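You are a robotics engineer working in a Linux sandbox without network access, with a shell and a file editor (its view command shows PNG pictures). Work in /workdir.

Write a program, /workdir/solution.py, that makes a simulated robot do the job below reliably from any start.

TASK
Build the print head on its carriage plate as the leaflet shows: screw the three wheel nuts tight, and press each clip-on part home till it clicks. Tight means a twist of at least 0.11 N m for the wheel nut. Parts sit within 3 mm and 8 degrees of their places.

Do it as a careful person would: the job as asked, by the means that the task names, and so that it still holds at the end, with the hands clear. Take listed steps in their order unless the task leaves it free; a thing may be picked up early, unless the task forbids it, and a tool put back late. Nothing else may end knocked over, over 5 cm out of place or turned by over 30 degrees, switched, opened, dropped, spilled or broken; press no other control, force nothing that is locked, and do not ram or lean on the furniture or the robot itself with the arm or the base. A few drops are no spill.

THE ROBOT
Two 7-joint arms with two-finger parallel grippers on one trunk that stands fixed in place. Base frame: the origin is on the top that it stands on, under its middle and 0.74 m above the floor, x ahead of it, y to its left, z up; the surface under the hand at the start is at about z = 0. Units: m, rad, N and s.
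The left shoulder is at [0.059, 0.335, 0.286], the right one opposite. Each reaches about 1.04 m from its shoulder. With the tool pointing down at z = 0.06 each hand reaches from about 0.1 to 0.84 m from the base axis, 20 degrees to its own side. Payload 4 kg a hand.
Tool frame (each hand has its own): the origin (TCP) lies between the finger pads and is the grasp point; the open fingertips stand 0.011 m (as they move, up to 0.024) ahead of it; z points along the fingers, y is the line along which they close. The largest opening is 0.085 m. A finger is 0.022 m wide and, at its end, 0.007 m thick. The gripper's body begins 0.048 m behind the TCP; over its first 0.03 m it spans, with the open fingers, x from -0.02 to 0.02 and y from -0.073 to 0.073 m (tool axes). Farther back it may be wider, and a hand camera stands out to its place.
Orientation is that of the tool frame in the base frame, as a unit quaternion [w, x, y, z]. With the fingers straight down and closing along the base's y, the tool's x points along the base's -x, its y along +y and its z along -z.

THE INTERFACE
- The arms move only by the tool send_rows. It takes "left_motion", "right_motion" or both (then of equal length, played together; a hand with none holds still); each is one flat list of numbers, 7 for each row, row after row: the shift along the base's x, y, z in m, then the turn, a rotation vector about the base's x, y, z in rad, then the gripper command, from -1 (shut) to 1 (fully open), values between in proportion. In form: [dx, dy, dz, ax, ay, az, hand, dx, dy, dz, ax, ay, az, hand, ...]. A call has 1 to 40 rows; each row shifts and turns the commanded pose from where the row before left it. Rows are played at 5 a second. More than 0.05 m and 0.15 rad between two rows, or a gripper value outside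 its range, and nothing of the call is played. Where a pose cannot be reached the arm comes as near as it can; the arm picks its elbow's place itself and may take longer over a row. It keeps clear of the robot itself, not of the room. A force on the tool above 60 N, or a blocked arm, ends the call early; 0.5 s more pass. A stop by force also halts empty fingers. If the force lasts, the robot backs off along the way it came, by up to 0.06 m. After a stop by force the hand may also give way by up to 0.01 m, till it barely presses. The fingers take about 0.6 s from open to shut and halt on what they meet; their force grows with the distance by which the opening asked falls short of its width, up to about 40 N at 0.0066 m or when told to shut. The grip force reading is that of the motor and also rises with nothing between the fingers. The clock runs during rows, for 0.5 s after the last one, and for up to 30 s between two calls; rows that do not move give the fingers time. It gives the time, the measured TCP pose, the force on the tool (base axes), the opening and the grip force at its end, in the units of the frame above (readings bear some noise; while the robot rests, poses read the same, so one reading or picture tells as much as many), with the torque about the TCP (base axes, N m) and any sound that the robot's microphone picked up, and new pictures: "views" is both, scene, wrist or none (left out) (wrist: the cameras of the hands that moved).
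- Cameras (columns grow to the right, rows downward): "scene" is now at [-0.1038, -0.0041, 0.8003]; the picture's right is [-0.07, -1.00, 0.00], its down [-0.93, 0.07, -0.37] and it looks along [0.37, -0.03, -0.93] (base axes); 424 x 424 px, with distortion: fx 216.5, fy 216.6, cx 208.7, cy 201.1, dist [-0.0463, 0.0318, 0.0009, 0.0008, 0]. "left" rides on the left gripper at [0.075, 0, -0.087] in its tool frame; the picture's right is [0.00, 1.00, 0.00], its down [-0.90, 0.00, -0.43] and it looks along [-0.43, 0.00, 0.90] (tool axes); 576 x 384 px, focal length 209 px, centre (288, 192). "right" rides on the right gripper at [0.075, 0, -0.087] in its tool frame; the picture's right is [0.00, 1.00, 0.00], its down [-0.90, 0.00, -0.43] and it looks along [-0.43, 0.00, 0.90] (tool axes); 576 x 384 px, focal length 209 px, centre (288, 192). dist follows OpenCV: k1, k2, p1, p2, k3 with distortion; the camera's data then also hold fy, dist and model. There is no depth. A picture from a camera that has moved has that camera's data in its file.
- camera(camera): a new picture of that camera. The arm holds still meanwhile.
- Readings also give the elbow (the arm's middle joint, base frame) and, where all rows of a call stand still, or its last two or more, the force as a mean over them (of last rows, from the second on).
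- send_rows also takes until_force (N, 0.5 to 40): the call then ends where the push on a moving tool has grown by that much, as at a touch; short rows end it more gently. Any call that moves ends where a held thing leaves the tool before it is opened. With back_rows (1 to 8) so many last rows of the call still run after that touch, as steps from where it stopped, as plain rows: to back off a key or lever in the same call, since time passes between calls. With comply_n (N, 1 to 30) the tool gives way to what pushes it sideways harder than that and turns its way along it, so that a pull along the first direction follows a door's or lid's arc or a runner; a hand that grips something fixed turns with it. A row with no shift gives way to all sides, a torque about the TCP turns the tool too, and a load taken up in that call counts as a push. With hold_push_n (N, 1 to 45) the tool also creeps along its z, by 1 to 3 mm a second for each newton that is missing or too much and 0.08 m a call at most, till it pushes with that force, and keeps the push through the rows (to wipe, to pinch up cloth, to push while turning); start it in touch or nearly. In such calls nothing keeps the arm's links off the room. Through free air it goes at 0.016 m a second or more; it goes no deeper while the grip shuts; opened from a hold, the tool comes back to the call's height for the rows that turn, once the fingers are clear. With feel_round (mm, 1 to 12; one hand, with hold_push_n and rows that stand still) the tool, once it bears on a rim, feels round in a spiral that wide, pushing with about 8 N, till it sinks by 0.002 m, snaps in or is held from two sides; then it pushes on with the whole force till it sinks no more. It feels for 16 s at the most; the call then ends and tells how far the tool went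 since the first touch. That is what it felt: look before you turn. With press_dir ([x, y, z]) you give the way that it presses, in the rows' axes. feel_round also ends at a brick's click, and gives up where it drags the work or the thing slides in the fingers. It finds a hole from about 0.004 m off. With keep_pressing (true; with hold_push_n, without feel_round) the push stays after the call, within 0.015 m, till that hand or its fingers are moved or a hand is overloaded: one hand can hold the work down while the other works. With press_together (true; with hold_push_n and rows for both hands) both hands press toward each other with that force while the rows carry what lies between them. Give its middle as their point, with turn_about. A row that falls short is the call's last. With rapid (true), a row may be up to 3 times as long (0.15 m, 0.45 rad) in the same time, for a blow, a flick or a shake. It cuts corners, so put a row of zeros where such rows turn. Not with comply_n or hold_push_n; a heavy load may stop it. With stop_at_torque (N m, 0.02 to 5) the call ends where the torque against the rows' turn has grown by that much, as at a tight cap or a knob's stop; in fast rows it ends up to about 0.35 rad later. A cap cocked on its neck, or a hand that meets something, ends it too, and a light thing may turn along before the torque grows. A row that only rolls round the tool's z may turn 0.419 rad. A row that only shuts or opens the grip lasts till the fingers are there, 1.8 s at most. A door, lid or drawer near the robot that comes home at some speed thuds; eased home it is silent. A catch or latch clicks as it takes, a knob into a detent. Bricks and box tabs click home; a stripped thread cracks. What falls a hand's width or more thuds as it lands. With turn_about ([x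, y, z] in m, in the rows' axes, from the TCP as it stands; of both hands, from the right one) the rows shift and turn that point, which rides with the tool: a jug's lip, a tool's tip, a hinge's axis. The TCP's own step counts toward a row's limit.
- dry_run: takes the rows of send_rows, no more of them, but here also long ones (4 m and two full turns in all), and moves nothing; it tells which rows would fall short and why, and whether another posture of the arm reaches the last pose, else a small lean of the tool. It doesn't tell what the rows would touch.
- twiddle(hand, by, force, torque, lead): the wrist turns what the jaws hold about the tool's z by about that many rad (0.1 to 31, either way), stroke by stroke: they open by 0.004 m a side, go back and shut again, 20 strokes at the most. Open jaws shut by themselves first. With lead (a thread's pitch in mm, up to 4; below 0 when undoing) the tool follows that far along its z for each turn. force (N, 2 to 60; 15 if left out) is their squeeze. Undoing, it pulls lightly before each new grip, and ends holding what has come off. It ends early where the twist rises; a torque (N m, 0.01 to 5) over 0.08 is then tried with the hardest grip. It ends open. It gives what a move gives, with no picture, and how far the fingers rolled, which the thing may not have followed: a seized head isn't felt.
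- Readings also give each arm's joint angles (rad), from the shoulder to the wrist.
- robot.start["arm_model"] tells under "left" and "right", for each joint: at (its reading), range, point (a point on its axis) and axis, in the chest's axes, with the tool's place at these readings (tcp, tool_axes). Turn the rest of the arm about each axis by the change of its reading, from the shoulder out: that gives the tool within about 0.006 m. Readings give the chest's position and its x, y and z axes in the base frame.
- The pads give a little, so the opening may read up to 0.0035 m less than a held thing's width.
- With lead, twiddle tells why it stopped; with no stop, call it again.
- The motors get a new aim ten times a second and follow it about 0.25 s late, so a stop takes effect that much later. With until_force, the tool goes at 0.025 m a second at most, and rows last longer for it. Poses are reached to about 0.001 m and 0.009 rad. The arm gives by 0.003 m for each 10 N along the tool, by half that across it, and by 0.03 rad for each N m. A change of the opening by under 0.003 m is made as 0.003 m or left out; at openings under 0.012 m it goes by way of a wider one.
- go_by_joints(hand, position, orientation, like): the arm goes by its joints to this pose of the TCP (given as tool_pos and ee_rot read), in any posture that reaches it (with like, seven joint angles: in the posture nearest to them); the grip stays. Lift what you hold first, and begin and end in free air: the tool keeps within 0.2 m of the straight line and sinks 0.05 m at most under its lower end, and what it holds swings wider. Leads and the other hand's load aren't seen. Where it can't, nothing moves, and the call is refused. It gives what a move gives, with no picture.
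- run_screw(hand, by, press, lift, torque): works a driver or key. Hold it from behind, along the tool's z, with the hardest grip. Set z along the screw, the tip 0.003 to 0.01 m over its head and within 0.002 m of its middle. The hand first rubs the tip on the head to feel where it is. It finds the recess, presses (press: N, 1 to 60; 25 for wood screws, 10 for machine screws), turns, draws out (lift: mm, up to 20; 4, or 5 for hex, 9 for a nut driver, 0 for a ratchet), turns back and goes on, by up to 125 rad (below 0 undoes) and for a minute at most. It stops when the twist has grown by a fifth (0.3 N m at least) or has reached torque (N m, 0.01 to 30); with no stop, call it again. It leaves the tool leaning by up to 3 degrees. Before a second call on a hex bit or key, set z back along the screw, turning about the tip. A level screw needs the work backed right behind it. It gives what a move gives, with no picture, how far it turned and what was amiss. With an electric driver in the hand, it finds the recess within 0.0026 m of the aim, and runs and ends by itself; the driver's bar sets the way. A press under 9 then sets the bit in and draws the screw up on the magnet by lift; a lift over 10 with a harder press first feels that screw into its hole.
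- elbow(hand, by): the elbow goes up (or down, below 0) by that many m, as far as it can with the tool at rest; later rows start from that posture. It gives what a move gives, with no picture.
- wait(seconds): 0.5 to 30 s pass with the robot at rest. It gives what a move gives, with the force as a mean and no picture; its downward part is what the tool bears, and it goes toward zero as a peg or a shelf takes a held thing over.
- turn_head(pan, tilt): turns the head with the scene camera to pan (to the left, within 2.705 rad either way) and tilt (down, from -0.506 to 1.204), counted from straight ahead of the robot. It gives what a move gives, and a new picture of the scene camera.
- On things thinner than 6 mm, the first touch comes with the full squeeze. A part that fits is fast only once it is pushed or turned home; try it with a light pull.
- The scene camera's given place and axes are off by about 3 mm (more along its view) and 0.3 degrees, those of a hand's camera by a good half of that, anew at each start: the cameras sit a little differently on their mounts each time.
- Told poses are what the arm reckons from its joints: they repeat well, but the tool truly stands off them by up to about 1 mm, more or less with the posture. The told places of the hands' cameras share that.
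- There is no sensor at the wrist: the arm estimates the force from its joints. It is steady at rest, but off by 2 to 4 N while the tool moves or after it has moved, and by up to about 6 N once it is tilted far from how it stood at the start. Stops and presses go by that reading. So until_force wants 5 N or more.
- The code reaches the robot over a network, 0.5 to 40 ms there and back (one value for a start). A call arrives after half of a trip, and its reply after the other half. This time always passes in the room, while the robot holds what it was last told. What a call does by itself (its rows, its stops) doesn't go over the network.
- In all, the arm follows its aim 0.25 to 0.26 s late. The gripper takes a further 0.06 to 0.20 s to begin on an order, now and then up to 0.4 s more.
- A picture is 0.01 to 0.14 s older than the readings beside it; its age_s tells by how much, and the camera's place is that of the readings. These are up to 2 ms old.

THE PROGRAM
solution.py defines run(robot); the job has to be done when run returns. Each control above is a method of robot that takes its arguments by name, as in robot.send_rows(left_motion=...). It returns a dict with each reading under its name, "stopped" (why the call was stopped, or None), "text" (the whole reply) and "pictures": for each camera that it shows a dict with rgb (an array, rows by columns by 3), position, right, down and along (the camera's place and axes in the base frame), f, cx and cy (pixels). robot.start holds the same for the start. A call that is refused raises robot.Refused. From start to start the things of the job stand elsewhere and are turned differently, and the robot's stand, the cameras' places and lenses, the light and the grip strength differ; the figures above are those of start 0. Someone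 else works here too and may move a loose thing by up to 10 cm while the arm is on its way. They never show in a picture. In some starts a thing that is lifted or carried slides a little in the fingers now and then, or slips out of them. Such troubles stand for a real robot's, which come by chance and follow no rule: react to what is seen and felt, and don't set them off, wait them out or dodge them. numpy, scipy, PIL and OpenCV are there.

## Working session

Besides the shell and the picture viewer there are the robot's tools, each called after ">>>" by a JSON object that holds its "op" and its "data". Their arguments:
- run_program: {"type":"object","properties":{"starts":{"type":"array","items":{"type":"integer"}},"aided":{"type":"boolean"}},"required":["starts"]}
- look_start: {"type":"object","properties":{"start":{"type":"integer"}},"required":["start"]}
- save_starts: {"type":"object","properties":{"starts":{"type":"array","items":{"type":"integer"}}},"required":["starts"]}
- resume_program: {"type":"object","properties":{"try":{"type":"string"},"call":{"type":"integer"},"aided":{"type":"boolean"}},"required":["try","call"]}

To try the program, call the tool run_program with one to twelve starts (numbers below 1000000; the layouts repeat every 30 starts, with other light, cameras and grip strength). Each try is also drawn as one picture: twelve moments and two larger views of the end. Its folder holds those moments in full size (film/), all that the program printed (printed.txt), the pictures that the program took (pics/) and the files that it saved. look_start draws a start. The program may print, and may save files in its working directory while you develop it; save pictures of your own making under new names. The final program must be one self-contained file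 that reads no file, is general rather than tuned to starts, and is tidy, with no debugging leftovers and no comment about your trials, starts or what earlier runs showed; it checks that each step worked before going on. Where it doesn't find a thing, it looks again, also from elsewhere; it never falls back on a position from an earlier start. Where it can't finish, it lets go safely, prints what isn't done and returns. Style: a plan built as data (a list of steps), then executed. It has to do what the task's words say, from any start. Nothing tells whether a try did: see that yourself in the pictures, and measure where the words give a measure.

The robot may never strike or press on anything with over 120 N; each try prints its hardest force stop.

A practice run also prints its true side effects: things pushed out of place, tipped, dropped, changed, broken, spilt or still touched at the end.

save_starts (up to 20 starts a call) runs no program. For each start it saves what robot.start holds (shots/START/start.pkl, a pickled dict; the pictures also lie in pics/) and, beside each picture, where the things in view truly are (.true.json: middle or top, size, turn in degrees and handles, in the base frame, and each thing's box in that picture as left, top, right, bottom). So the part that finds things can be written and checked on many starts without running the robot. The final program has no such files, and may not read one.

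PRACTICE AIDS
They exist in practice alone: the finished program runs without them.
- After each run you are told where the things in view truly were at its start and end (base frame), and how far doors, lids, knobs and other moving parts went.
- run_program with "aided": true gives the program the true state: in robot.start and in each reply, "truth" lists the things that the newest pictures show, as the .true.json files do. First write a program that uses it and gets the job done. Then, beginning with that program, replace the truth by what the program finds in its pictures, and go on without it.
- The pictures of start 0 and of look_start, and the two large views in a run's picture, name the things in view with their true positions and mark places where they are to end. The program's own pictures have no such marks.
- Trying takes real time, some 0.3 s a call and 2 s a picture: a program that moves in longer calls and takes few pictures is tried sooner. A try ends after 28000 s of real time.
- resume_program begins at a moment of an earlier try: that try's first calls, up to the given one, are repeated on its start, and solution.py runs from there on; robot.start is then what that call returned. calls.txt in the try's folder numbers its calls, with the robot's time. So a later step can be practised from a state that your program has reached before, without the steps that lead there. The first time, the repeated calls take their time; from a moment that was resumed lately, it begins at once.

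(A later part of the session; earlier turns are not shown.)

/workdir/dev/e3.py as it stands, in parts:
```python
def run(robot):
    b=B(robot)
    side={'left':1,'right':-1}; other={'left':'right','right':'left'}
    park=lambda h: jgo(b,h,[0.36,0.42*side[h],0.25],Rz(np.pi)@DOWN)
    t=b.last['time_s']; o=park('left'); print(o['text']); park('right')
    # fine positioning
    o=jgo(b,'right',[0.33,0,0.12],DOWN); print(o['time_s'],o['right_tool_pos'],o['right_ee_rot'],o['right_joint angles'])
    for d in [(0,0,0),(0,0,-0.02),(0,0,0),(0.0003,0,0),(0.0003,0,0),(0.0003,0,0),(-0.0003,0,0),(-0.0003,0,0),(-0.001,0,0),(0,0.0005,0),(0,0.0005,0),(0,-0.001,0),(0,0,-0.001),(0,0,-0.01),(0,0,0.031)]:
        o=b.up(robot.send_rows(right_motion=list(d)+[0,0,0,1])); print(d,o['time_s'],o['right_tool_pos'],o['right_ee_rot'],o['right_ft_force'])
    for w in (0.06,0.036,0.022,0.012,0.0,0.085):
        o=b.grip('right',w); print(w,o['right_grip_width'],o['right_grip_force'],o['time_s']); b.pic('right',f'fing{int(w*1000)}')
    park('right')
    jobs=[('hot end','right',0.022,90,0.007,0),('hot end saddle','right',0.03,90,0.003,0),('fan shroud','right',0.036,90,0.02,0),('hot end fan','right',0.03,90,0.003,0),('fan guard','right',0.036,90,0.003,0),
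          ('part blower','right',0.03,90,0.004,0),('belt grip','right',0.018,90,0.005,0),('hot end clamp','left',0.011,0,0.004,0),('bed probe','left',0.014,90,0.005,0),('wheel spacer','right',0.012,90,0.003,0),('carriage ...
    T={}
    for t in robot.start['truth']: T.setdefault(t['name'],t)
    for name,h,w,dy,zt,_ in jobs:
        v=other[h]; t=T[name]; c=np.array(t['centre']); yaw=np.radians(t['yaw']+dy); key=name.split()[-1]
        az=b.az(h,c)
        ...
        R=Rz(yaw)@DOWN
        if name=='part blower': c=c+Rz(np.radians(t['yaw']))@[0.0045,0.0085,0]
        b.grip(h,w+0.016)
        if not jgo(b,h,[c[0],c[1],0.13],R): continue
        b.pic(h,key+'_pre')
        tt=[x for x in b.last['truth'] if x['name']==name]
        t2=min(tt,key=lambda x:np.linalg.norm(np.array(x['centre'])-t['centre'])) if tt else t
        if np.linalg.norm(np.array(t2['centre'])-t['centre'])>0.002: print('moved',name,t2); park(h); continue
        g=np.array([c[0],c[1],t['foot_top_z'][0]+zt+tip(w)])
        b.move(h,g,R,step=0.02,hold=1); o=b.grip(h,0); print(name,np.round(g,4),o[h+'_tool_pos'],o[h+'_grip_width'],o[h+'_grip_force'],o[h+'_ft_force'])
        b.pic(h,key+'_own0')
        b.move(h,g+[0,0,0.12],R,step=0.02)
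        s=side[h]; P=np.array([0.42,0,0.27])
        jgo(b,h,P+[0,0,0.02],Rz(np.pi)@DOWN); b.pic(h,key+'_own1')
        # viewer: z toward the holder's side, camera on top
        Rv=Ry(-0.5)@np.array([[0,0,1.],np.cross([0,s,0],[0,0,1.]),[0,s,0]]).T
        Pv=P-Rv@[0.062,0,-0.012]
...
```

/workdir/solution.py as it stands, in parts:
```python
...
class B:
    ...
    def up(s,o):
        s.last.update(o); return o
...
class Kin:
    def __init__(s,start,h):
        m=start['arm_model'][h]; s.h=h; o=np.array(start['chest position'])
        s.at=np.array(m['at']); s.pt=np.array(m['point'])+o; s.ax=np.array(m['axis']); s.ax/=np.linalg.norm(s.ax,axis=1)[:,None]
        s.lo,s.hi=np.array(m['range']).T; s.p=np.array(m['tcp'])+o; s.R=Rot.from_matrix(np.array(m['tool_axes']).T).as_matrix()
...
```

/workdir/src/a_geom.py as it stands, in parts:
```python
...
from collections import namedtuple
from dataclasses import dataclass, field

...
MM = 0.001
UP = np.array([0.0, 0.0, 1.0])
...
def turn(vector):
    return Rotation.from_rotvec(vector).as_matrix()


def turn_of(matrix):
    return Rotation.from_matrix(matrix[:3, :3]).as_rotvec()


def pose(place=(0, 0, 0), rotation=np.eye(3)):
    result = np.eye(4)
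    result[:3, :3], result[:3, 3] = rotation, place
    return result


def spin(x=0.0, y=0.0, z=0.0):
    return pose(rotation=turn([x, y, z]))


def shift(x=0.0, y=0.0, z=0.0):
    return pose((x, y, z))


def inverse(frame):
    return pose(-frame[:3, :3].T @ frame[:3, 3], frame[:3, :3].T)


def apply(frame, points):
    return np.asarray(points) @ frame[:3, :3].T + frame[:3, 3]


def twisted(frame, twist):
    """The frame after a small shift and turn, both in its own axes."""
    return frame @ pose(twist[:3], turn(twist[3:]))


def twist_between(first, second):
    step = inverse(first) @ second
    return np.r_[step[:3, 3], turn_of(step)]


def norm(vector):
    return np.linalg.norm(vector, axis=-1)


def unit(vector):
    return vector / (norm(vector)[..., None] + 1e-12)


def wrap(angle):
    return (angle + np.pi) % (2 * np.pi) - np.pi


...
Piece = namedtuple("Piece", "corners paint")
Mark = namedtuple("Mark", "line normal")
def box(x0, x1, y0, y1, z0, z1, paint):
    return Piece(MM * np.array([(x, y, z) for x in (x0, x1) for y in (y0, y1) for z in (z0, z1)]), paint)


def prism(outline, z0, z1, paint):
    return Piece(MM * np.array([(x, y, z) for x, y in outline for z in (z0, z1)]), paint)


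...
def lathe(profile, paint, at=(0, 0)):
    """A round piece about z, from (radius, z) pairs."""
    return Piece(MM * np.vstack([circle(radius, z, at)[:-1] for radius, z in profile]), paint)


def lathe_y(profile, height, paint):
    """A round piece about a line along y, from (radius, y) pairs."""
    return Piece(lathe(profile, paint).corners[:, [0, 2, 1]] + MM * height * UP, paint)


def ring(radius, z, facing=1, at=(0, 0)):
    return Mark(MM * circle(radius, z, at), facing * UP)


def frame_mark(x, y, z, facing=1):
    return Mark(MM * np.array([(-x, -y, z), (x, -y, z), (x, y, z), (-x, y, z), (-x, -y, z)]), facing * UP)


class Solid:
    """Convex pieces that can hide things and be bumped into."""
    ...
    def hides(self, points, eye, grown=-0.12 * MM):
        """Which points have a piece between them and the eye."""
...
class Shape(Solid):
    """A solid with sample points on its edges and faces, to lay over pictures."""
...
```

View /workdir/v.png

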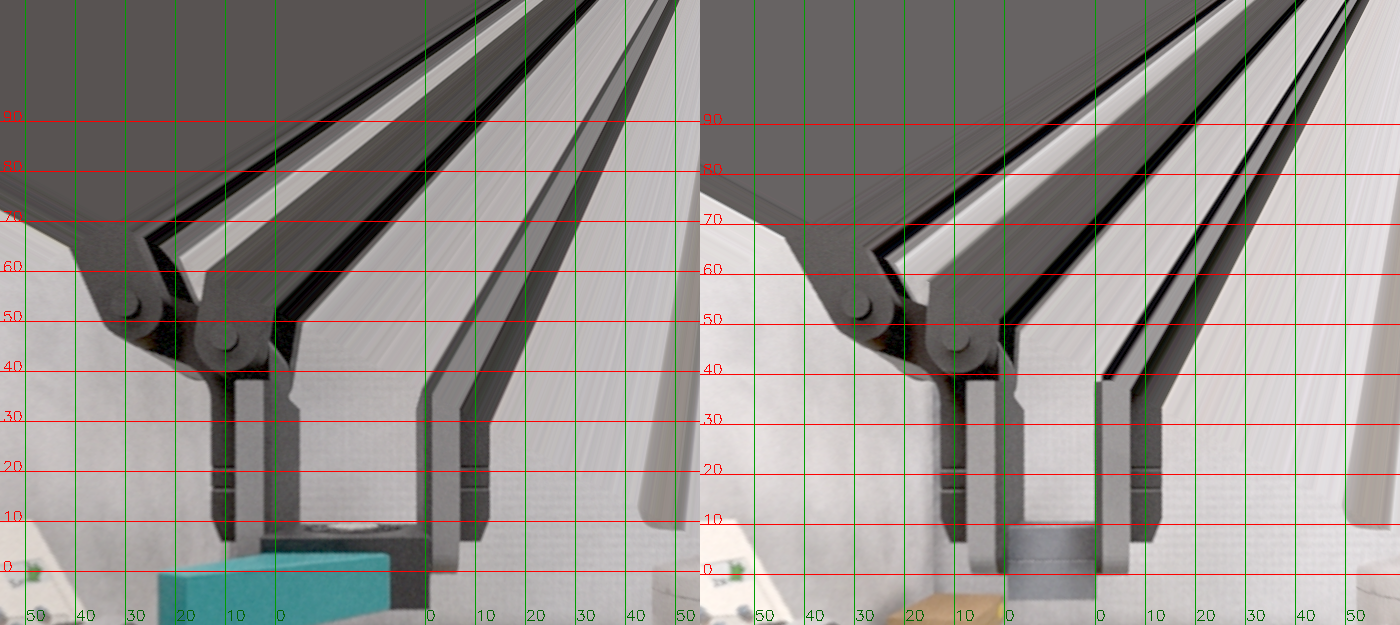

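```bash
cd /workdir
cat > src/b_parts.py <<'E'


# ---------------------------------------------------------------- the parts, the plate and the hand

# Where a part can be taken: the point between the pads, the axis they close along, the width there.
Handle = namedtuple("Handle", "point axis width")


def handle(point, axis, width):
    return Handle(MM * np.array(point, float), np.eye(3)["xyz".index(axis)], MM * width)


@dataclass(eq=False)
class Kind:
    name: str
    shape: Shape
    handles: list
    turns: int = 1              # how many turns about z leave it the same; 0 if it is round
    two_sided: bool = False     # whether it is the same upside down


def both_sides(x0, x1, *rest):
    return [box(x0, x1, *rest), box(-x1, -x0, *rest)]


SPACER = Kind("spacer", Shape(
    [lathe([(6, 0), (6, 10)], "red")], [ring(3.65, 10), ring(3.65, 0, -1)], 1.0 * MM),
    [handle((0, 0, 5), "x", 12)], turns=0, two_sided=True)
WHEEL = Kind("wheel", Shape(
    [lathe([(9.5, 0), (12, 2.5), (12, 7.5), (9.5, 10)], "black")],
    [ring(8.3, 10), ring(2.9, 10), ring(8.3, 0, -1), ring(2.9, 0, -1)]),
    [handle((0, 0, 5), "x", 24)], turns=0, two_sided=True)
NUT = Kind("nut", Shape(
    [lathe([(10.3, 6), (10.3, 14)], "blue"), lathe([(6, 0), (6, 6)], "blue")], [ring(2.6, 14), ring(3.6, 0, -1)]),
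    [handle((0, 0, 10), "x", 20.6)], turns=0)
SADDLE = Kind("saddle", Shape(
    [box(-13.5, 13.5, -30, 27, 0, 7, "green"), box(-18, 18, -30, -25.2, 0, 7, "green"),
     box(-18, 18, 12.2, 27, 0, 7, "green"), *both_sides(10, 13.5, -11.5, 10, 6, 12, "green"),
     *both_sides(6.7, 13.7, 17.1, 22.1, 6, 31.6, "green")]),
    [handle((0, -1, 6), "x", 27)])
HOT_END = Kind("hot end", Shape(
    [lathe_y([(11, -11), (11, 13.1)], 11, "metal"), lathe_y([(7.9, 13.1), (7.9, 18.5)], 11, "metal"),
     lathe_y([(6, 18.5), (6, 24.6)], 11, "metal"), lathe_y([(7.9, 24.6), (7.9, 28.7)], 11, "metal"),
     box(-7.8, 7.8, -25.3, -14.8, 1, 17.7, "red"), lathe_y([(3.5, -25.3), (3.5, -28.5), (0.7, -31.2)], 11, "brass")]),
    [handle((0, 1, 11), "x", 22)])
CLAMP = Kind("clamp", Shape(
    [box(-16.8, 16.8, -5.5, 5.5, 0, 11, "orange")]),
    [handle((0, 0, 5.5), "x", 33.6), handle((0, 0, 5.5), "y", 11)], turns=2)
SHROUD = Kind("shroud", Shape(
    [*both_sides(14.2, 18.2, -18.2, 18.2, 0, 31, "white"), box(-18.2, 18.2, -18.2, 18.2, 31, 37.5, "white")],
    [frame_mark(16, 16, 37.5), ring(13, 35.5), ring(13, 31, -1)]),
    [handle((0, 0, 28), "x", 36.4)], turns=2)
FAN = Kind("fan", Shape(
    [box(-15, 15, -15, 15, 0, 10, "black")], [ring(6.5, 10)]),
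    [handle((0, 0, 6), "x", 30)], turns=4)
GUARD = Kind("guard", Shape(
    [box(-17.8, 17.8, -17.8, 17.8, 0, 8.7, "yellow")]),
    [handle((0, 0, 5), "x", 35.6)], turns=4)
BLOWER = Kind("blower", Shape(
    [box(-15, 15, -15, 15, 0, 13, "black"),
     prism([(-13.5, -15), (8, -15), (-18.2, -32), (-23.8, -29.2)], 0, 9.6, "teal")], [ring(5.7, 13)]),
    [handle((0, 0, 6.5), "x", 30), handle((12, 0, 6.5), "y", 30)])
PROBE = Kind("probe", Shape(
    [box(-7, 7, -14, 14, 0, 15, "purple"), lathe_y([(5, -14), (5, -20), (3.1, -24)], 8, "white"),
     lathe_y([(0.8, -24), (0.8, -32)], 8, "metal")]),
    [handle((0, 0, 7.5), "x", 14)])
BELT_GRIP = Kind("belt grip", Shape(
    [box(-9, 9, -7.5, 7.5, 0, 9, "grey"), box(-9, 9, -7.5, -1, 9, 15, "grey"), box(-9, 9, 1, 7.5, 9, 15, "grey")]),
    [handle((0, 0, 6), "x", 18), handle((0, 0, 6), "y", 15)], turns=2)

STUDS = [(-35, 58), (35, 58), (0, 18)]
STUD_HEIGHT = 32.5
BOSSES = [(-56, 16, 4.75, 3.75), (56, 16, 4.75, 3.75), (-50, -40, 3.75, 8.75), (50, -40, 6.75, 8.75),
          (0, -34, 4.75, 13.75)]
PLATE_HALF = (71.5, 75.5)
PLATE_TOP = 0.013


def plate_shape():
    """Studs, bosses and those stretches of the rim that the jig leaves free."""
    x, y = PLATE_HALF
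    stretches = [[(a * x, b * 15, 0), (a * x, b * 55, 0)] for a in (1, -1) for b in (1, -1)]
    stretches += [[(b * 15, a * y, 0), (b * 52, a * y, 0)] for a in (1, -1) for b in (1, -1)]
    pieces = [box(u - w, u + w, v - d, v + d, 0, 3, "black") for u, v, w, d in BOSSES]
    pieces += [lathe([(2.5, 0), (2.5, STUD_HEIGHT)], "metal", at) for at in STUDS]
    return Shape(pieces, [Mark(MM * np.array(line), UP) for line in stretches], 1.8 * MM)


PLATE = plate_shape()


def fingertip(opening):
    """How far the fingertips stand ahead of the TCP; they swing on links."""
    return np.sqrt(0.05715 ** 2 - (opening / 2 - 0.0049) ** 2) - 0.032


def hand_pieces(opening):
    tip, half = fingertip(opening) / MM, opening / 2 / MM
    pieces = [box(-22, 22, -45, 45, -85, -48, "hand"), lathe([(48, -260), (48, -85)], "hand"),
              box(30, 92, -17, 17, -122, -78, "hand")]
    for side in (1, -1):
        link = [(6.5, 6), (11, 6), (12.7, 10), (35, 48), (42, 65), (6.5, 48)]
        knuckle = [(half - 1, tip - 40), (half + 12, tip - 39), (half + 40, tip - 65), (66, -70), (6, -62)]
        pieces += [box(-11, 11, side * half, side * (half + 6.7), tip - 38, tip, "hand"),
                   Piece(MM * np.array([(x, side * (half + y), tip - z) for x in (-8, 8) for y, z in link]), "hand"),
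                   Piece(MM * np.array([(x, side * y, z) for x in (-19.5, 19.5) for y, z in knuckle]), "hand")]
    return pieces


@lru_cache(maxsize=None)
def hand_solid(millimetres):
    return Solid(hand_pieces(millimetres * MM))
E
sed -i 's/^from dataclasses import dataclass, field/from dataclasses import dataclass, field\nfrom functools import lru_cache/' src/a_geom.py
cat > src/c_fit.py <<'E'


# ---------------------------------------------------------------- laying shapes over pictures

Edges = namedtuple("Edges", "points found across weight")


class View:
    """One picture of a hand's camera, with what stood in the way when it was taken."""

    def __init__(self, picture, arm):
        self.arm, self.tool = arm, arm.tool
        axes = np.array([picture["right"], picture["down"], picture["along"]]).T
        self.told = pose(picture["position"], Rotation.from_matrix(axes).as_matrix())
        self.focal, self.centre = picture["f"], np.array([picture["cx"], picture["cy"]]) - 0.5
        self.rgb = picture["rgb"]
        self.image = cv2.GaussianBlur(self.rgb.astype(np.float32), (0, 0), 0.6)
        self.size = np.array(self.rgb.shape[1::-1])
        self.blinds = [(hand_solid(round(arm.opening / MM)), self.tool)]

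    @property
    def camera(self):
        return self.told @ self.arm.trim

    def project(self, points):
        local = apply(inverse(self.camera), points)
        return local[..., :2] / np.maximum(local[..., 2:], 0.005) * self.focal + self.centre

    def ray(self, pixels):
        flat = (np.asarray(pixels) - self.centre) / self.focal
        return np.concatenate([flat, np.ones_like(flat[..., :1])], axis=-1) @ self.camera[:3, :3].T

    def on_level(self, pixels, height):
        eye, ray = self.camera[:3, 3], self.ray(pixels)
        return eye + ray * ((height - eye[2]) / np.minimum(ray[..., 2], -1e-3))[..., None]

    def sample(self, pixels, image=None):
        pixels = np.asarray(pixels, np.float32)
        return cv2.remap(self.image if image is None else image, pixels[..., 0], pixels[..., 1], cv2.INTER_LINEAR,
                         borderMode=cv2.BORDER_REPLICATE)

    def shows(self, points, others=()):
        """Which points are in the frame and hidden neither by the hand nor by the other solids."""
        pixels, eye = self.project(points), self.camera[:3, 3]
        shown = ((pixels > 4) & (pixels < self.size - 5)).all(1)
        for solid, frame in [*self.blinds, *others]:
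            back = inverse(frame)
            local, source = apply(back, points), apply(back, eye)
            way = unit(source - local)
            near = shown & (norm(np.cross(solid.middle - local, way)) < solid.radius)
            if near.any():
                shown[near] = ~solid.hides(local[near], source, 0.6 * MM)
        return shown

    def outline(self, shape, frame, others=()):
        """Indices of the shape's edge points that show, and whether each lies on a silhouette."""
        eye = apply(inverse(frame), self.camera[:3, 3])
        way = unit(eye - shape.points)
        left, right = (shape.left * way).sum(1), (shape.right * way).sum(1)
        silhouette = (left > 0) != (right > 0)
        chosen = np.flatnonzero(np.where(shape.rounded, silhouette, np.maximum(left, right) > 0.05))
        chosen = chosen[self.shows(apply(frame, shape.points[chosen]), others)]
        chosen = chosen[~shape.hides(shape.points[chosen], eye)]
        return chosen, silhouette[chosen]

    def edges(self, shape, frame, reach, others=()):
        """The picture's edges within so many pixels of the shape's."""
        chosen, silhouette = self.outline(shape, frame, others)
        if len(chosen) < 3:
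            return Edges(np.zeros((0, 3)), np.zeros((0, 2)), np.zeros((0, 2)), np.zeros(0))
        points = shape.points[chosen]
        pixels = self.project(apply(frame, points))
        along = unit(self.project(apply(frame, points + 0.1 * MM * shape.along[chosen])) - pixels)
        across = along[:, ::-1] * [1, -1]
        steps = np.arange(-reach - 1, reach + 1.01, 0.5)
        lines = pixels[:, None] + steps[:, None] * across[:, None]
        profile = sum(self.sample(lines + aside * along[:, None]) for aside in (-0.8, 0, 0.8)) / 3
        slope = norm(profile[:, 2:] - profile[:, :-2])
        before, here, after = slope[:, :-2], slope[:, 1:-1], slope[:, 2:]
        merit = np.minimum(here, 40 + 0.2 * here) * (here >= before) * (here > after)
        merit *= np.exp(-0.5 * (steps[2:-2] / (0.8 * reach)) ** 2)
        best = np.arange(len(chosen)), merit.argmax(1)
        bend = np.minimum(before[best] - 2 * here[best] + after[best], -1e-6)
        offset = steps[2:-2][best[1]] + 0.5 * np.clip(0.5 * (before[best] - after[best]) / bend, -0.5, 0.5)
        weight = np.clip((here[best] - 5) / 20, 0, 1) * (merit[best] > 0)
        weight *= np.minimum(shape.length[chosen] / (1.3 * MM), 1.5)

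        # A crease that runs close beside another edge is blurred into it.
        apart = pixels[None] - pixels[:, None]
        sideways = np.abs((apart * across[:, None]).sum(2))
        beside = (np.abs((apart * along[:, None]).sum(2)) < 1.5) & (sideways > 0.5) & (np.abs(across @ across.T) > 0.8)
        weight *= np.where(silhouette, 1, np.clip((np.where(beside, sideways, 9).min(1) - 2.5) / 2, 0, 1))
        return Edges(points, pixels + offset[:, None] * across, across, weight)


def spread(shifts, turns):
    """Standard deviations of a pose, from mm and degrees along or about x, y and z."""
    return np.r_[MM * np.broadcast_to(shifts, 3), np.radians(np.broadcast_to(turns, 3))]


def edge_equations(view, frame, edges, reach):
    """Weighted misses in pixels, and how a twist of the shape and one of the camera change them."""
    relative = inverse(view.camera) @ frame
    local = apply(relative, edges.points)
    flat = local[:, :2] / local[:, 2:]
    miss = ((flat * view.focal + view.centre - edges.found) * edges.across).sum(1)
    pull = np.c_[edges.across, -(edges.across * flat).sum(1)] * view.focal / local[:, 2:]
    own = pull @ relative[:3, :3]
    trust = np.sqrt(edges.weight / (1 + (miss / max(0.35, reach / 4)) ** 2)) / max(0.6, reach / 3)
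    return (trust * miss, trust[:, None] * np.c_[own, np.cross(edges.points, own)],
            -trust[:, None] * np.c_[pull, np.cross(local, pull)])


def fit(views, shape, guess, doubt, reaches=(4, 3, 2, 1.5, 1.5), others=(), level=False):
    """The pose near the guess at which the shape's edges lie on those of the pictures.

    The doubt is along the shape's own axes or, with level, along the base's.
    """
    frame = guess
    axes = np.kron(np.eye(2), guess[:3, :3] if level else np.eye(3)) / doubt[:, None]
    for reach in reaches:
        found = [view.edges(shape, frame, reach, others) for view in views]
        for _ in range(2):
            misses, slopes, _ = zip(*(edge_equations(view, frame, edges, reach) for view, edges in zip(views, found)))
            misses, slopes = np.concatenate([*misses, axes @ twist_between(guess, frame)]), np.vstack([*slopes, axes])
            frame = twisted(frame, -np.linalg.solve(slopes.T @ slopes, slopes.T @ misses))
    return frame


def agreement(views, shape, frame, others=()):
    """The share of the shape's edges that the pictures confirm, and how many edge points show."""
    hits = []
    for view in views:
        edges = view.edges(shape, frame, 2, others)
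        miss = norm(view.project(apply(frame, edges.points)) - edges.found)
        hits.append(np.minimum(3 * edges.weight, 1) * np.exp(-0.5 * (miss / 0.6) ** 2))
    hits = np.concatenate(hits)
    return (hits.mean() if len(hits) else 0.0), len(hits)


def calibrate(views, guess, others=()):
    """Finds the plate, and with it how each hand's camera sits on its mount."""
    arms = list(dict.fromkeys(view.arm for view in views))
    doubts = np.concatenate([spread((20, 20, 0.01), (0.05, 0.05, 10))] + [spread(3, 0.4)] * len(arms))
    frame = guess
    for reach in (7, 5, 4, 3, 2, 2, 1.5, 1.5):
        found = [view.edges(PLATE, frame, reach, others) for view in views]
        for _ in range(2):
            off = [twist_between(guess, frame)] + [twist_between(np.eye(4), arm.trim) for arm in arms]
            misses, slopes = [np.concatenate(off) / doubts], [np.diag(1 / doubts)]
            for view, edges in zip(views, found):
                miss, by_plate, by_camera = edge_equations(view, frame, edges, reach)
                misses.append(miss)
                slopes.append(np.hstack([by_plate] + [by_camera * (arm is view.arm) for arm in arms]))
            misses, slopes = np.concatenate(misses), np.vstack(slopes)
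            step = -np.linalg.solve(slopes.T @ slopes, slopes.T @ misses).reshape(-1, 6)
            frame = twisted(frame, step[0])
            for arm, twist in zip(arms, step[1:]):
                arm.trim = twisted(arm.trim, twist)
    return frame
E
cat > src/e_arm.py <<'E'


# ---------------------------------------------------------------- the arms

DOWN = pose(rotation=np.diag([-1.0, 1.0, -1.0]))
WIDEST = 0.085


def pointing_down(x, y, z, yaw):
    """The tool upright; its camera stands on the side that the yaw points away from."""
    return shift(x, y, z) @ spin(z=yaw) @ DOWN


class Chain:
    """Kinematics of one arm, kept to postures with the elbow straight up."""

    def __init__(self, model, chest):
        self.rest = np.array(model["at"])
        self.points, self.axes = np.array(model["point"]) + chest, unit(np.array(model["axis"]))
        self.low, self.high = np.array(model["range"]).T
        self.tool = pose(np.array(model["tcp"]) + chest, Rotation.from_matrix(np.array(model["tool_axes"]).T).as_matrix())
        self.shoulder = self.points[1]
        self.wrist_length = (self.tool[:3, 3] - self.points[5]) @ self.tool[:3, 2]

    def forward(self, joints):
        """The tool's pose, and a point and the direction of each joint's axis."""
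        rotation, offset, points, axes = np.eye(3), np.zeros(3), [], []
        for point, axis, step in zip(self.points, self.axes, turn(self.axes * (joints - self.rest)[:, None])):
            points.append(rotation @ point + offset)
            axes.append(rotation @ axis)
            rotation, offset = rotation @ step, offset + rotation @ (point - step @ point)
        return pose(offset, rotation) @ self.tool, np.array(points), np.array(axes)

    def bearing(self, tool):
        wrist = tool[:3, 3] - self.wrist_length * tool[:3, 2] - self.shoulder
        return np.arctan2(wrist[1], wrist[0])

    def _settle(self, tool, joints):
        for _ in range(25):
            reached, points, axes = self.forward(joints)
            miss = np.r_[tool[:3, 3] - reached[:3, 3], 0.3 * turn_of(tool @ inverse(reached)), -0.3 * joints[2]]
            if np.abs(miss).max() < 5e-4:
                return wrap(joints)
            slopes = np.vstack([np.cross(axes, reached[:3, 3] - points).T, 0.3 * axes.T, 0.3 * np.eye(7)[2]])
            step = np.linalg.solve(slopes.T @ slopes + 1e-4 * np.eye(7), slopes.T @ miss)
            joints = joints + step / max(1, np.abs(step).max() / 0.6)
        return None

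    def solve(self, tool, margin=0.06):
        """Joint angles for a pose of the tool, or None."""
        joints = np.array([self.bearing(tool) * self.axes[0, 2], 0.6, 0, 1.8, 0, 0.8, 0])
        reached = self.forward(joints)[0]
        axes = reached[:3, :3].T @ tool[:3, :3]
        joints[6] = np.arctan2(axes[1, 0] - axes[0, 1], axes[0, 0] + axes[1, 1]) * np.sign(self.axes[6] @ self.tool[:3, 2])
        joints = self._settle(tool, joints)
        if joints is not None and joints[5] < 0:
            joints = wrap(joints * [1, 1, 1, 1, 1, -1, 1] + np.pi * np.array([0, 0, 0, 0, 1, 0, 1]))
        if joints is None or (joints < self.low + margin).any() or (joints > self.high - margin).any():
            return None
        return joints


class Arm:
    """One arm with its gripper and camera."""

    def __init__(self, robot, side):
        self.robot, self.side, self.reply = robot, side, robot.start
        self.chain = Chain(robot.start["arm_model"][side], np.array(robot.start["chest position"]))
        self.trim = np.eye(4)
        self.asked = WIDEST
        self.heard = ""

    def reading(self, name):
        return np.array(self.reply[f"{self.side}_{name}"])

    @property
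    def tool(self):
        w, x, y, z = self.reading("ee_rot")
        return pose(self.reading("tool_pos"), Rotation.from_quat([x, y, z, w]).as_matrix())

    @property
    def opening(self):
        return float(self.reading("grip_width"))

    def call(self, control, **arguments):
        self.reply = getattr(self.robot, control)(**arguments)
        return self.reply

    def look(self):
        return View(self.call("camera", camera=self.side)["pictures"][self.side], self)

    def follow(self, path, opening=None, pace=0.04, pause=0, **options):
        """Sends the tool through the poses; tells why it stopped early, or None."""
        self.asked = self.asked if opening is None else min(opening, WIDEST)
        grip, rows, last = 2 * self.asked / WIDEST - 1, [], self.tool
        for target in path:
            step = np.r_[target[:3, 3] - last[:3, 3], turn_of(target @ inverse(last))]
            count = max(1, int(np.ceil(max(norm(step[:3]) / pace, norm(step[3:]) / 0.145))))
            rows += [[*(step / count), grip]] * count
            last = target
        rows += [[0] * 6 + [grip]] * pause
        for first in range(0, len(rows), 40):
            motion = {f"{self.side}_motion": np.ravel(rows[first:first + 40]).tolist()}
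            if self.call("send_rows", **motion, **options)["stopped"]:
                return self.reply["stopped"]
        return None

    def grip(self, opening):
        return self.follow([self.tool], opening)

    def route(self, start, goal, ends):
        """Poses from start to goal on a straight line, turning as the joints would."""
        count = max(2, int(np.ceil(max(norm(goal[:3, 3] - start[:3, 3]) / 0.035, np.abs(ends[1] - ends[0]).max() / 0.1))))
        path = []
        for share in np.arange(1, count) / count:
            swung = self.chain.forward(ends[0] + share * (ends[1] - ends[0]))[0]
            step = pose(start[:3, 3] + share * (goal[:3, 3] - start[:3, 3]), swung[:3, :3])
            out = (step[:3, 3] - self.chain.wrist_length * step[:3, 2] - self.chain.shoulder)[:2]
            step[:2, 3] += unit(out) * max(0, min(0.29, norm(out) + 0.6 * min(share, 1 - share)) - norm(out))
            step[:3, :3] = turn((self.chain.bearing(step) - self.chain.bearing(swung)) * UP) @ step[:3, :3]
            path.append(step)
        return path + [goal]

    def travel(self, goal, opening=None):
        """Goes through free air to the goal."""
        ends = self.reading("joint angles"), self.chain.solve(goal)
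        return self.follow(self.route(self.tool, goal, ends), opening, pause=1)

    def swing(self, goal):
        """Goes to the goal by the joints, which also sets the elbow straight up."""
        x, y, z, w = Rotation.from_matrix(goal[:3, :3]).as_quat().tolist()
        self.call("go_by_joints", hand=self.side, position=goal[:3, 3].tolist(), orientation=[w, x, y, z],
                  like=self.chain.solve(goal).tolist())

    def settle(self, goal, tries=3):
        """Brings the tool as near to the goal as its readings allow."""
        for _ in range(tries):
            if norm(self.tool[:3, 3] - goal[:3, 3]) < 0.25 * MM and norm(turn_of(goal @ inverse(self.tool))) < 0.008:
                break
            self.follow([goal], pause=1)
E
cat > mk.sh <<'E'
#!/bin/bash
cd /workdir; cat src/*.py "$@" > solution.py && python3 -c "import ast;ast.parse(open('solution.py').read())"
E
chmod +x mk.sh
cat > dev/t_ik.py <<'E'
import glob,pickle,time
for f in sorted(glob.glob('/workdir/src/*.py')): exec(open(f).read())
class R: start=pickle.load(open('shots/22/start.pkl','rb'))
for side in('left','right'):
    a=Arm(R,side); t=time.time()
    for p in [(0.33,0,0.03,np.pi),(0.33,0,0.03,np.pi/2),(0.33,0,0.03,-np.pi/2),(0.33,0,0.03,0),(0.26,0.05,0.03,0),(0.4,-0.3,0.03,2),(0.4,0.3,0.03,2),(0.086,0.239,0.03,-1.5),(0.3,-0.33,0.03,3)]:
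        q=a.chain.solve(pointing_down(*p)); print(side,p,None if q is None else q.round(2))
    print((time.time()-t)/9,a.chain.wrist_length)
E
export OPENBLAS_NUM_THREADS=1; python3 dev/t_ik.py
```

```text
left (0.33, 0, 0.03, 3.141592653589793) [ 0.88  0.69 -0.    1.92  0.    0.53 -0.88]
left (0.33, 0, 0.03, 1.5707963267948966) [ 0.88  0.69 -0.    1.92  0.    0.53  0.69]
left (0.33, 0, 0.03, -1.5707963267948966) [ 0.88  0.69 -0.    1.92  0.    0.53 -2.45]
left (0.33, 0, 0.03, 0) [ 0.88  0.69 -0.    1.92  0.    0.53  2.26]
left (0.26, 0.05, 0.03, 0) [0.95 0.6  0.   2.2  0.   0.35 2.2 ]
left (0.4, -0.3, 0.03, 2) [ 1.07  1.31  0.    0.44 -0.    1.39  0.07]
left (0.4, 0.3, 0.03, 2) [ 0.08  0.59 -0.    2.21  0.    0.34  1.06]
left (0.086, 0.239, 0.03, -1.5) None
left (0.3, -0.33, 0.03, 3) [ 1.22  1.24  0.    0.59 -0.    1.31 -1.08]
0.0007789664798312717 0.30949997811201163
right (0.33, 0, 0.03, 3.141592653589793) [ 0.88  0.69 -0.    1.92 -0.    0.53 -0.88]
right (0.33, 0, 0.03, 1.5707963267948966) [ 0.88  0.69 -0.    1.92 -0.    0.53 -2.45]
right (0.33, 0, 0.03, -1.5707963267948966) [ 0.88  0.69 -0.    1.92 -0.    0.53  0.69]
right (0.33, 0, 0.03, 0) [ 0.88  0.69 -0.    1.92 -0.    0.53  2.26]
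right (0.26, 0.05, 0.03, 0) [ 1.08  0.69 -0.    1.91 -0.    0.54  2.06]
right (0.4, -0.3, 0.03, 2) [ 0.08  0.59 -0.    2.21 -0.    0.34 -1.23]
right (0.4, 0.3, 0.03, 2) [ 1.07  1.31  0.    0.44 -0.    1.39 -2.22]
right (0.086, 0.239, 0.03, -1.5) [ 1.52  0.91  0.    1.38 -0.    0.86  0.12]
right (0.3, -0.33, 0.03, 3) None
0.0006331072913275824 0.3095007702270623
```

```bash
cd /workdir && cat > dev/xlib.py <<'E'

import pickle
np.set_printoptions(precision=2,suppress=True,linewidth=170)
NAMES={'spacer':'wheel spacer','wheel':'carriage wheel','nut':'wheel nut','saddle':'hot end saddle','hot end':'hot end','clamp':'hot end clamp','shroud':'fan shroud','fan':'hot end fan','guard':'fan guard','blower':'part blower','probe':'bed probe','belt grip':'belt grip'}
CNT=[0]
def snap(a,tag,**kw):
    v=a.look(); r={k:x for k,x in a.reply.items() if k not in('arm_model',)}
    pickle.dump(dict(reply=r,side=a.side,trim=a.trim,**kw),open(f'{CNT[0]:03d}_{tag}.pkl','wb')); CNT[0]+=1
    v.truth=a.reply.get('truth',[]); return v
def tpose(kind,t):
    return pose(t['centre'])@spin(z=np.radians(t['yaw']))@pose(-kind.shape.middle)
def show(T): return np.r_[T[:3,3]/MM,np.degrees(turn_of(T))]
def extra(a): 
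    skip=('left_','right_','time_s','chest','head','truth','pictures')
    return ' | '.join(l for l in a.reply['text'].split('\n') if l and not l.startswith(skip))[:420]
E
cat > dev/x1.py <<'E'
def run(robot):
    A={s:Arm(robot,s) for s in('left','right')}; sg={'left':1,'right':-1}
    park=lambda a: pointing_down(0.36,0.42*sg[a.side],0.2,np.pi)
    for a in A.values(): a.swing(park(a))
    V=[]
    for a in A.values():
        for k in (-1,0,1):
            a.travel(pointing_down(0.318,0.005,0.09+0.03*abs(k),np.pi+k*1.5+0.4*sg[a.side]*-1)); V.append(snap(a,'plate'))
            print(a.side,a.reading('joint angles'),a.reply['time_s'])
        a.travel(park(a))
    P=calibrate(V,shift(0.318,0.005,PLATE_TOP)@spin(z=-np.pi/2)); print('plate',show(P),[show(a.trim) for a in A.values()],agreement(V,PLATE,P))
    T={}
    for v in V+[None]:
        for t in (v.truth if v else robot.start['truth']):
            if not any(norm(np.array(t['centre'])-u['centre'])<0.003 for u in T.get(t['name'],[])): T.setdefault(t['name'],[]).append(t)
    for a in A.values():
        for t in snap(a,'park').truth:
            if not any(norm(np.array(t['centre'])-u['centre'])<0.003 for u in T.get(t['name'],[])): T.setdefault(t['name'],[]).append(t)
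    print({k:len(v) for k,v in T.items()})
    jobs=[(SPACER,(*s,0),0,3,0) for s in STUDS]+[(WHEEL,(*s,10),0,3,0) for s in STUDS]+[(NUT,(*s,20),0,4,0) for s in STUDS]
    jobs+=[(SADDLE,(0,-34,0),0,3,1),(HOT_END,(0,-36,7),0,3,1),(CLAMP,(0,-14.4,24),0,2.5,1),(SHROUD,(0,-40.5,0),0,5,1),(FAN,(0,-40.5,35.5),0,2.5,1),(GUARD,(0,-40.5,41),0,2.5,1),
           (BLOWER,(50,-40,0),1,3,1),(PROBE,(-50,-40,0),0,-1,1),(BELT_GRIP,(-56,16,0),1,2,1),(BELT_GRIP,(56,16,0),1,2,1)]
    placed=[]; cur=None
    for kind,seat,hi,depth,clip in jobs:
      try:
        t=T[NAMES[kind.name]].pop(0); X=tpose(kind,t); sh=kind.shape; key=kind.name.replace(' ','')
        a=A['left' if X[1,3]>0.03 else 'right']
        if cur is not None and cur is not a: cur.travel(park(cur))
        cur=a; h=kind.handles[hi]; pt=h.point.copy()
        if kind is BLOWER: pt[0]=0.0195
        S=P@shift(*(MM*np.array(seat)))
        if kind.turns==0: X=pose(X[:3,3],S[:3,:3])
        best=None
        for k in range(max(kind.turns,1)):
            Xk=X@spin(z=2*np.pi*k/max(kind.turns,1))
            for fl in(0,np.pi):
                G=pose(pt)@spin(z=np.arctan2(h.axis[1],h.axis[0])-np.pi/2+fl)@DOWN@shift(z=depth*MM-fingertip(h.width))
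                q=[a.chain.solve(F@G) for F in(Xk,S)]
                if any(x is None for x in q): continue
                c=max(abs(x[6]) for x in q)
                if best is None or c<best[0]: best=c,Xk,G
        _,X,G=best
        print('=====',kind.name,a.side,'t',a.reply['time_s'])
        for att in range(3):
            a.travel(shift(z=0.07)@X@G,h.width+0.014); v=snap(a,key+'_pre')
            tt=min((u for u in v.truth if u['name']==t['name']),key=lambda u:norm(np.array(u['centre'])-t['centre']))
            if norm(np.array(tt['centre'])-t['centre'])<0.002: break
            print('moved',tt); X=pose(np.array(tt['centre'])-t['centre'])@X; t=tt
        rd=spread((2,2,0.1),(3 if 0 else 0.1,5 if kind is HOT_END else 0.1,0.01 if kind.turns==0 else 4))
        X1=fit([v],sh,X,rd); print('fit',show(inverse(X)@X1),agreement([v],sh,X1))
        if kind is HOT_END: X1=pose(X1[:3,3],X[:3,:3])
        st=a.follow([X1@G],pace=0.02,pause=1,until_force=12); a.settle(X1@G)
        v2=snap(a,key+'_at'); X2=fit([v2],sh,X1,rd); print('at',st,show(inverse(X1)@X2),agreement([v2],sh,X2))
        a.grip(0); print('width',a.opening,a.reading('grip_force'))
        H0=inverse(a.tool)@X2; H0[1,3]=0
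        a.follow([shift(z=0.07)@X1@G]); 
        top=(STUD_HEIGHT-seat[2]+3 if not clip else 9 if kind not in(HOT_END,SHROUD) else 26)*MM
        a.travel(shift(z=0.07-seat[2]*MM*0.5)@S@G); a.follow([shift(z=top+0.003)@S@inverse(H0)] if kind.turns else [shift(z=top+0.003)@S@G],pause=1)
        v=snap(a,key+'_hover',P=P)
        H=inverse(a.tool)@fit([v],sh,a.tool@H0,spread((1,1,1),(2,2,0.01 if kind.turns==0 else 2)))
        P1=fit([v],PLATE,P,spread((1,1,0.01),(0.01,0.01,0.3)),(2,1.5,1.5),others=placed+[(sh,a.tool@H)])
        print('hand',show(inverse(H0)@H),agreement([v],sh,a.tool@H),'plate',show(inverse(P)@P1),agreement([v],PLATE,P1,placed+[(sh,a.tool@H)]))
        S=P1@shift(*(MM*np.array(seat)))
        goal=S@G; c=apply(goal@H,sh.middle)-apply(S,sh.middle); goal[:3,3]-=c
        a.settle(shift(z=top)@goal)
        def rep(tag,st): print('  ',tag,st,'rel',(a.tool[:3,3]-goal[:3,3])/MM,'F',a.reading('ft_force'),'M',a.reading('moment'),'t',a.reply['time_s'],extra(a))
        rep('hover',None)
        rep('touch',a.follow([shift(z=-0.012)@goal],pace=0.003,until_force=6))
        v=snap(a,key+'_touch',P=P)
        if clip:
            for f in (10,20,35):
                rep(f'push{f}',a.follow([shift(z=-0.02)@a.tool],pace=0.002,until_force=f))
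                if 'click' in a.reply['text']: break
        if kind is NUT:
            for k in range(5):
                a.call('twiddle',hand=a.side,by=31,force=15,torque=0.16,lead=0.8); rep('twiddle',a.reply['stopped']); print(a.reading('joint angles'),a.opening)
                if 'twist' in a.reply['text'] or 'torque' in extra(a): break
        a.grip(h.width+0.008); a.follow([shift(z=0.06)@a.tool],pause=1); v=snap(a,key+'_done',P=P)
        F=fit([v],sh,S,spread((2,2,3),(2,2,0.01 if kind.turns==0 else 2)),others=placed); print('final',show(inverse(P)@F),agreement([v],sh,F,placed))
        tt=min((u for u in v.truth if u['name']==t['name']),key=lambda u:norm(np.array(u['centre'])[:2]-S[:2,3])); print('truth',show(inverse(P)@tpose(kind,tt)),tt['foot_top_z'],tt['tilt'])
        placed.append((sh,F))
      except Exception as e:
        import traceback; traceback.print_exc(); print('EXC',repr(e)); cur.grip(0.05); cur.follow([shift(z=0.06)@cur.tool])
    cur.travel(park(cur))
E
./mk.sh dev/xlib.py dev/x1.py
```

```text
(no output)
```

>>> {"op": "run_program", "data": {"starts": [22], "aided": true}}

```text
start 22: the program crashed; ended at 20 s after 4 calls; force stops 0; side effects: none; picture: runs/009_start22/film.png
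truly, at the start (base frame, m): carriage wheel middle [0.318, 0.135, 0.014], turned -90.0 degrees; wheel spacer middle [0.243, 0.21, 0.014], turned 149.0 degrees; carriage wheel middle [0.318, 0.19, 0.014], turned -90.0 degrees; carriage wheel middle [0.355, 0.24, 0.014], turned -92.0 degrees; hot end middle [0.278, -0.202, 0.02], turned 108.0 degrees; wheel nut middle [0.424, 0.327, 0.016], turned 114.0 degrees; wheel nut middle [0.292, 0.274, 0.016], turned 35.0 degrees; wheel nut middle [0.435, 0.255, 0.016], turned -153.0 degrees; hot end saddle middle [0.269, -0.13, 0.025], turned -90.0 degrees; hot end clamp middle [0.233, -0.321, 0.015], turned -112.0 degrees; fan shroud middle [0.35, -0.137, 0.028], turned 43.0 degrees; hot end fan middle [0.358, -0.205, 0.014], turned 117.0 degrees; fan guard middle [0.31, -0.286, 0.014], turned 176.0 degrees; bed probe middle [0.374, 0.296, 0.017], turned -54.0 degrees; part blower middle [0.376, -0.272, 0.016], turned -164.0 degrees; belt grip middle [0.421, 0.025, 0.017], turned 13.0 degrees
truly, at the end (base frame, m): wheel spacer middle [0.176, -0.058, 0.005], turned -167.0 degrees; carriage wheel middle [0.318, 0.135, 0.014], turned -90.0 degrees; carriage wheel middle [0.318, 0.19, 0.014], turned -90.0 degrees; carriage wheel middle [0.355, 0.24, 0.014], turned -92.0 degrees; hot end middle [0.278, -0.202, 0.02], turned 108.0 degrees; wheel nut middle [0.292, 0.274, 0.016], turned 35.0 degrees; hot end saddle middle [0.269, -0.13, 0.025], turned -90.0 degrees; hot end clamp middle [0.233, -0.321, 0.015], turned -112.0 degrees; fan shroud middle [0.35, -0.137, 0.028], turned 43.0 degrees; hot end fan middle [0.358, -0.205, 0.014], turned 117.0 degrees; fan guard middle [0.31, -0.286, 0.014], turned 176.0 degrees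; bed probe middle [0.374, 0.296, 0.017], turned -54.0 degrees; part blower middle [0.376, -0.272, 0.016], turned -164.0 degrees; belt grip middle [0.421, 0.025, 0.017], turned 13.0 degrees; belt grip middle [0.433, -0.124, 0.017], turned -135.0 degrees; carriage plate middle [0.318, 0.005, 0.028], turned -90.0 degrees
Traceback (most recent call last):
  File "solution.py", line 618, in run
    a.travel(pointing_down(0.318,0.005,0.09+0.03*abs(k),np.pi+k*1.5+0.4*sg[a.side]*-1)); V.append(snap(a,'plate'))
                                                                                                  ~~~~^^^^^^^^^^^
  File "solution.py", line 602, in snap
    v=a.look(); r={k:x for k,x in a.reply.items() if k not in('arm_model',)}
  File "solution.py", line 545, in look
    return View(self.call("camera", camera=self.side)["pictures"][self.side], self)
  File "solution.py", line 307, in __init__
    self.arm, self.tool = arm, arm.tool
                               ^^^^^^^^
  File "solution.py", line 533, in tool
    w, x, y, z = self.reading("ee_rot")
                 ~~~~~~~~~~~~^^^^^^^^^^
  File "solution.py", line 529, in reading
    return np.array(self.reply[f"{self.side}_{name}"])
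                    ~~~~~~~~~~^^^^^^^^^^^^^^^^^^^^^^^
KeyError: 'left_ee_rot'
```

```bash
cd /workdir && python3 - <<'E'
p='src/e_arm.py'; s=open(p).read()
s=s.replace('''return View(self.call("camera", camera=self.side)["pictures"][self.side], self)''','''return View(self.robot.camera(camera=self.side)["pictures"][self.side], self)''')
open(p,'w').write(s)
p='dev/xlib.py'; s=open(p).read()
s=s.replace('''v=a.look(); r={k:x for k,x in a.reply.items() if k not in('arm_model',)}''','''o=a.robot.camera(camera=a.side); v=View(o['pictures'][a.side],a); r={k:x for k,x in {**a.reply,**o}.items() if k not in('arm_model',)}''').replace("v.truth=a.reply.get('truth',[])","v.truth=o.get('truth',[])")
open(p,'w').write(s)
E
./mk.sh dev/xlib.py dev/x1.py
```

```text
(no output)
```

>>> {"op": "run_program", "data": {"starts": [22], "aided": true}}

```text
start 22: the program ran to its end; ended at 702 s after 281 calls; force stops 0; side effects: none; picture: runs/010_start22/film.png
truly, at the start (base frame, m): carriage wheel middle [0.318, 0.135, 0.014], turned -90.0 degrees; wheel spacer middle [0.243, 0.21, 0.014], turned 149.0 degrees; carriage wheel middle [0.318, 0.19, 0.014], turned -90.0 degrees; carriage wheel middle [0.355, 0.24, 0.014], turned -92.0 degrees; hot end middle [0.278, -0.202, 0.02], turned 108.0 degrees; wheel nut middle [0.424, 0.327, 0.016], turned 114.0 degrees; wheel nut middle [0.292, 0.274, 0.016], turned 35.0 degrees; wheel nut middle [0.435, 0.255, 0.016], turned -153.0 degrees; hot end saddle middle [0.269, -0.13, 0.025], turned -90.0 degrees; hot end clamp middle [0.233, -0.321, 0.015], turned -112.0 degrees; fan shroud middle [0.35, -0.137, 0.028], turned 43.0 degrees; hot end fan middle [0.358, -0.205, 0.014], turned 117.0 degrees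; fan guard middle [0.31, -0.286, 0.014], turned 176.0 degrees; bed probe middle [0.374, 0.296, 0.017], turned -54.0 degrees; part blower middle [0.376, -0.272, 0.016], turned -164.0 degrees; belt grip middle [0.421, 0.025, 0.017], turned 13.0 degrees
truly, at the end (base frame, m): carriage wheel middle [0.376, 0.04, 0.028], turned -89.0 degrees; wheel spacer middle [0.243, 0.21, 0.014], turned 149.0 degrees; carriage wheel middle [0.376, -0.03, 0.018], turned -91.0 degrees; wheel spacer middle [0.26, 0.318, 0.014], turned -24.0 degrees; carriage wheel middle [0.336, 0.005, 0.018], turned -92.0 degrees; hot end middle [0.278, -0.202, 0.02], turned 108.0 degrees; wheel nut middle [0.376, 0.04, 0.041], turned 120.0 degrees; wheel nut middle [0.292, 0.274, 0.016], turned 35.0 degrees; wheel nut middle [0.336, 0.005, 0.041], turned -152.0 degrees; hot end saddle middle [0.28, 0.005, 0.03], turned -90.0 degrees; hot end clamp middle [0.233, -0.321, 0.015], turned -112.0 degrees; fan shroud middle [0.275, 0.005, 0.032], turned 91.0 degrees; hot end fan middle [0.275, 0.005, 0.053], turned 90.0 degrees; fan guard middle [0.31, -0.286, 0.014], turned 176.0 degrees; bed probe middle [0.269, 0.055, 0.021], turned -90.0 degrees; part blower middle [0.269, -0.041, 0.02], turned -89.0 degrees
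on the row's line, as far along as the tool got rel [ 0.1  -0.39  1.71] F [-0.4  1.5  0.8] M [-0.2   0.07 -0.08] t 677.5 left joints allow a turn about the tool's z of: [5.236, -3.316] | stopped in row 4 (left hand): the force on the tool changed by as much as was asked; the commanded pose now lies on the row's line, as far along as the tool got
   push10 stopped in row 4 (left hand): the force on the tool changed by as much as was asked; the commanded pose now lies on the row's line, as far along as the tool got rel [ 0.5  -0.09  0.51] F [-0.3  2.9 -3.1] M [-0.29  0.01 -0.1 ] t 678.8 left joints allow a turn about the tool's z of: [5.236, -3.316] | heard: snap | stopped in row 4 (left hand): the force on the tool changed by as much as was asked; the commanded pose now lies on the row's line, as far along as the tool got
   push20 stopped in row 6 (left hand): the force on the tool changed by as much as was asked; the commanded pose now lies on the row's line, as far along as the tool got rel [ 0.5  -0.09  0.41] F [-0.1  2.1 -0.3] M [-0.18  0.06 -0.15] t 680.6 left joints allow a turn about the tool's z of: [5.236, -3.316] | stopped in row 6 (left hand): the force on the tool changed by as much as was asked; the commanded pose now lies on the row's line, as far along as the tool got
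   push35 stopped in row 9 (left hand): the force on the tool changed by as much as was asked; the commanded pose now lies on the row's line, as far along as the tool got rel [ 0.4   0.11 -0.09] F [ 0.6  0.7 -2. ] M [0.06 0.   0.05] t 682.9 left joints allow a turn about the tool's z of: [5.236, -3.316] | stopped in row 9 (left hand): the force on the tool changed by as much as was asked; the commanded pose now lies on the row's line, as far along as the tool got
final [-50. -40.   0.   0.   0.   0.] (0.0, 0)
truth [-50.  -40.    0.5   0.    0.    0. ] [0.013, 0.028] 0
===== belt grip right t 658.3
Traceback (most recent call last):
  File "solution.py", line 656, in run
    tt=min((u for u in v.truth if u['name']==t['name']),key=lambda u:norm(np.array(u['centre'])-t['centre']))
ValueError: min() iterable argument is empty
EXC ValueError('min() iterable argument is empty')
===== belt grip right t 694.3
Traceback (most recent call last):
  File "solution.py", line 656, in run
    tt=min((u for u in v.truth if u['name']==t['name']),key=lambda u:norm(np.array(u['centre'])-t['centre']))
ValueError: min() iterable argument is empty
EXC ValueError('min() iterable argument is empty')
```

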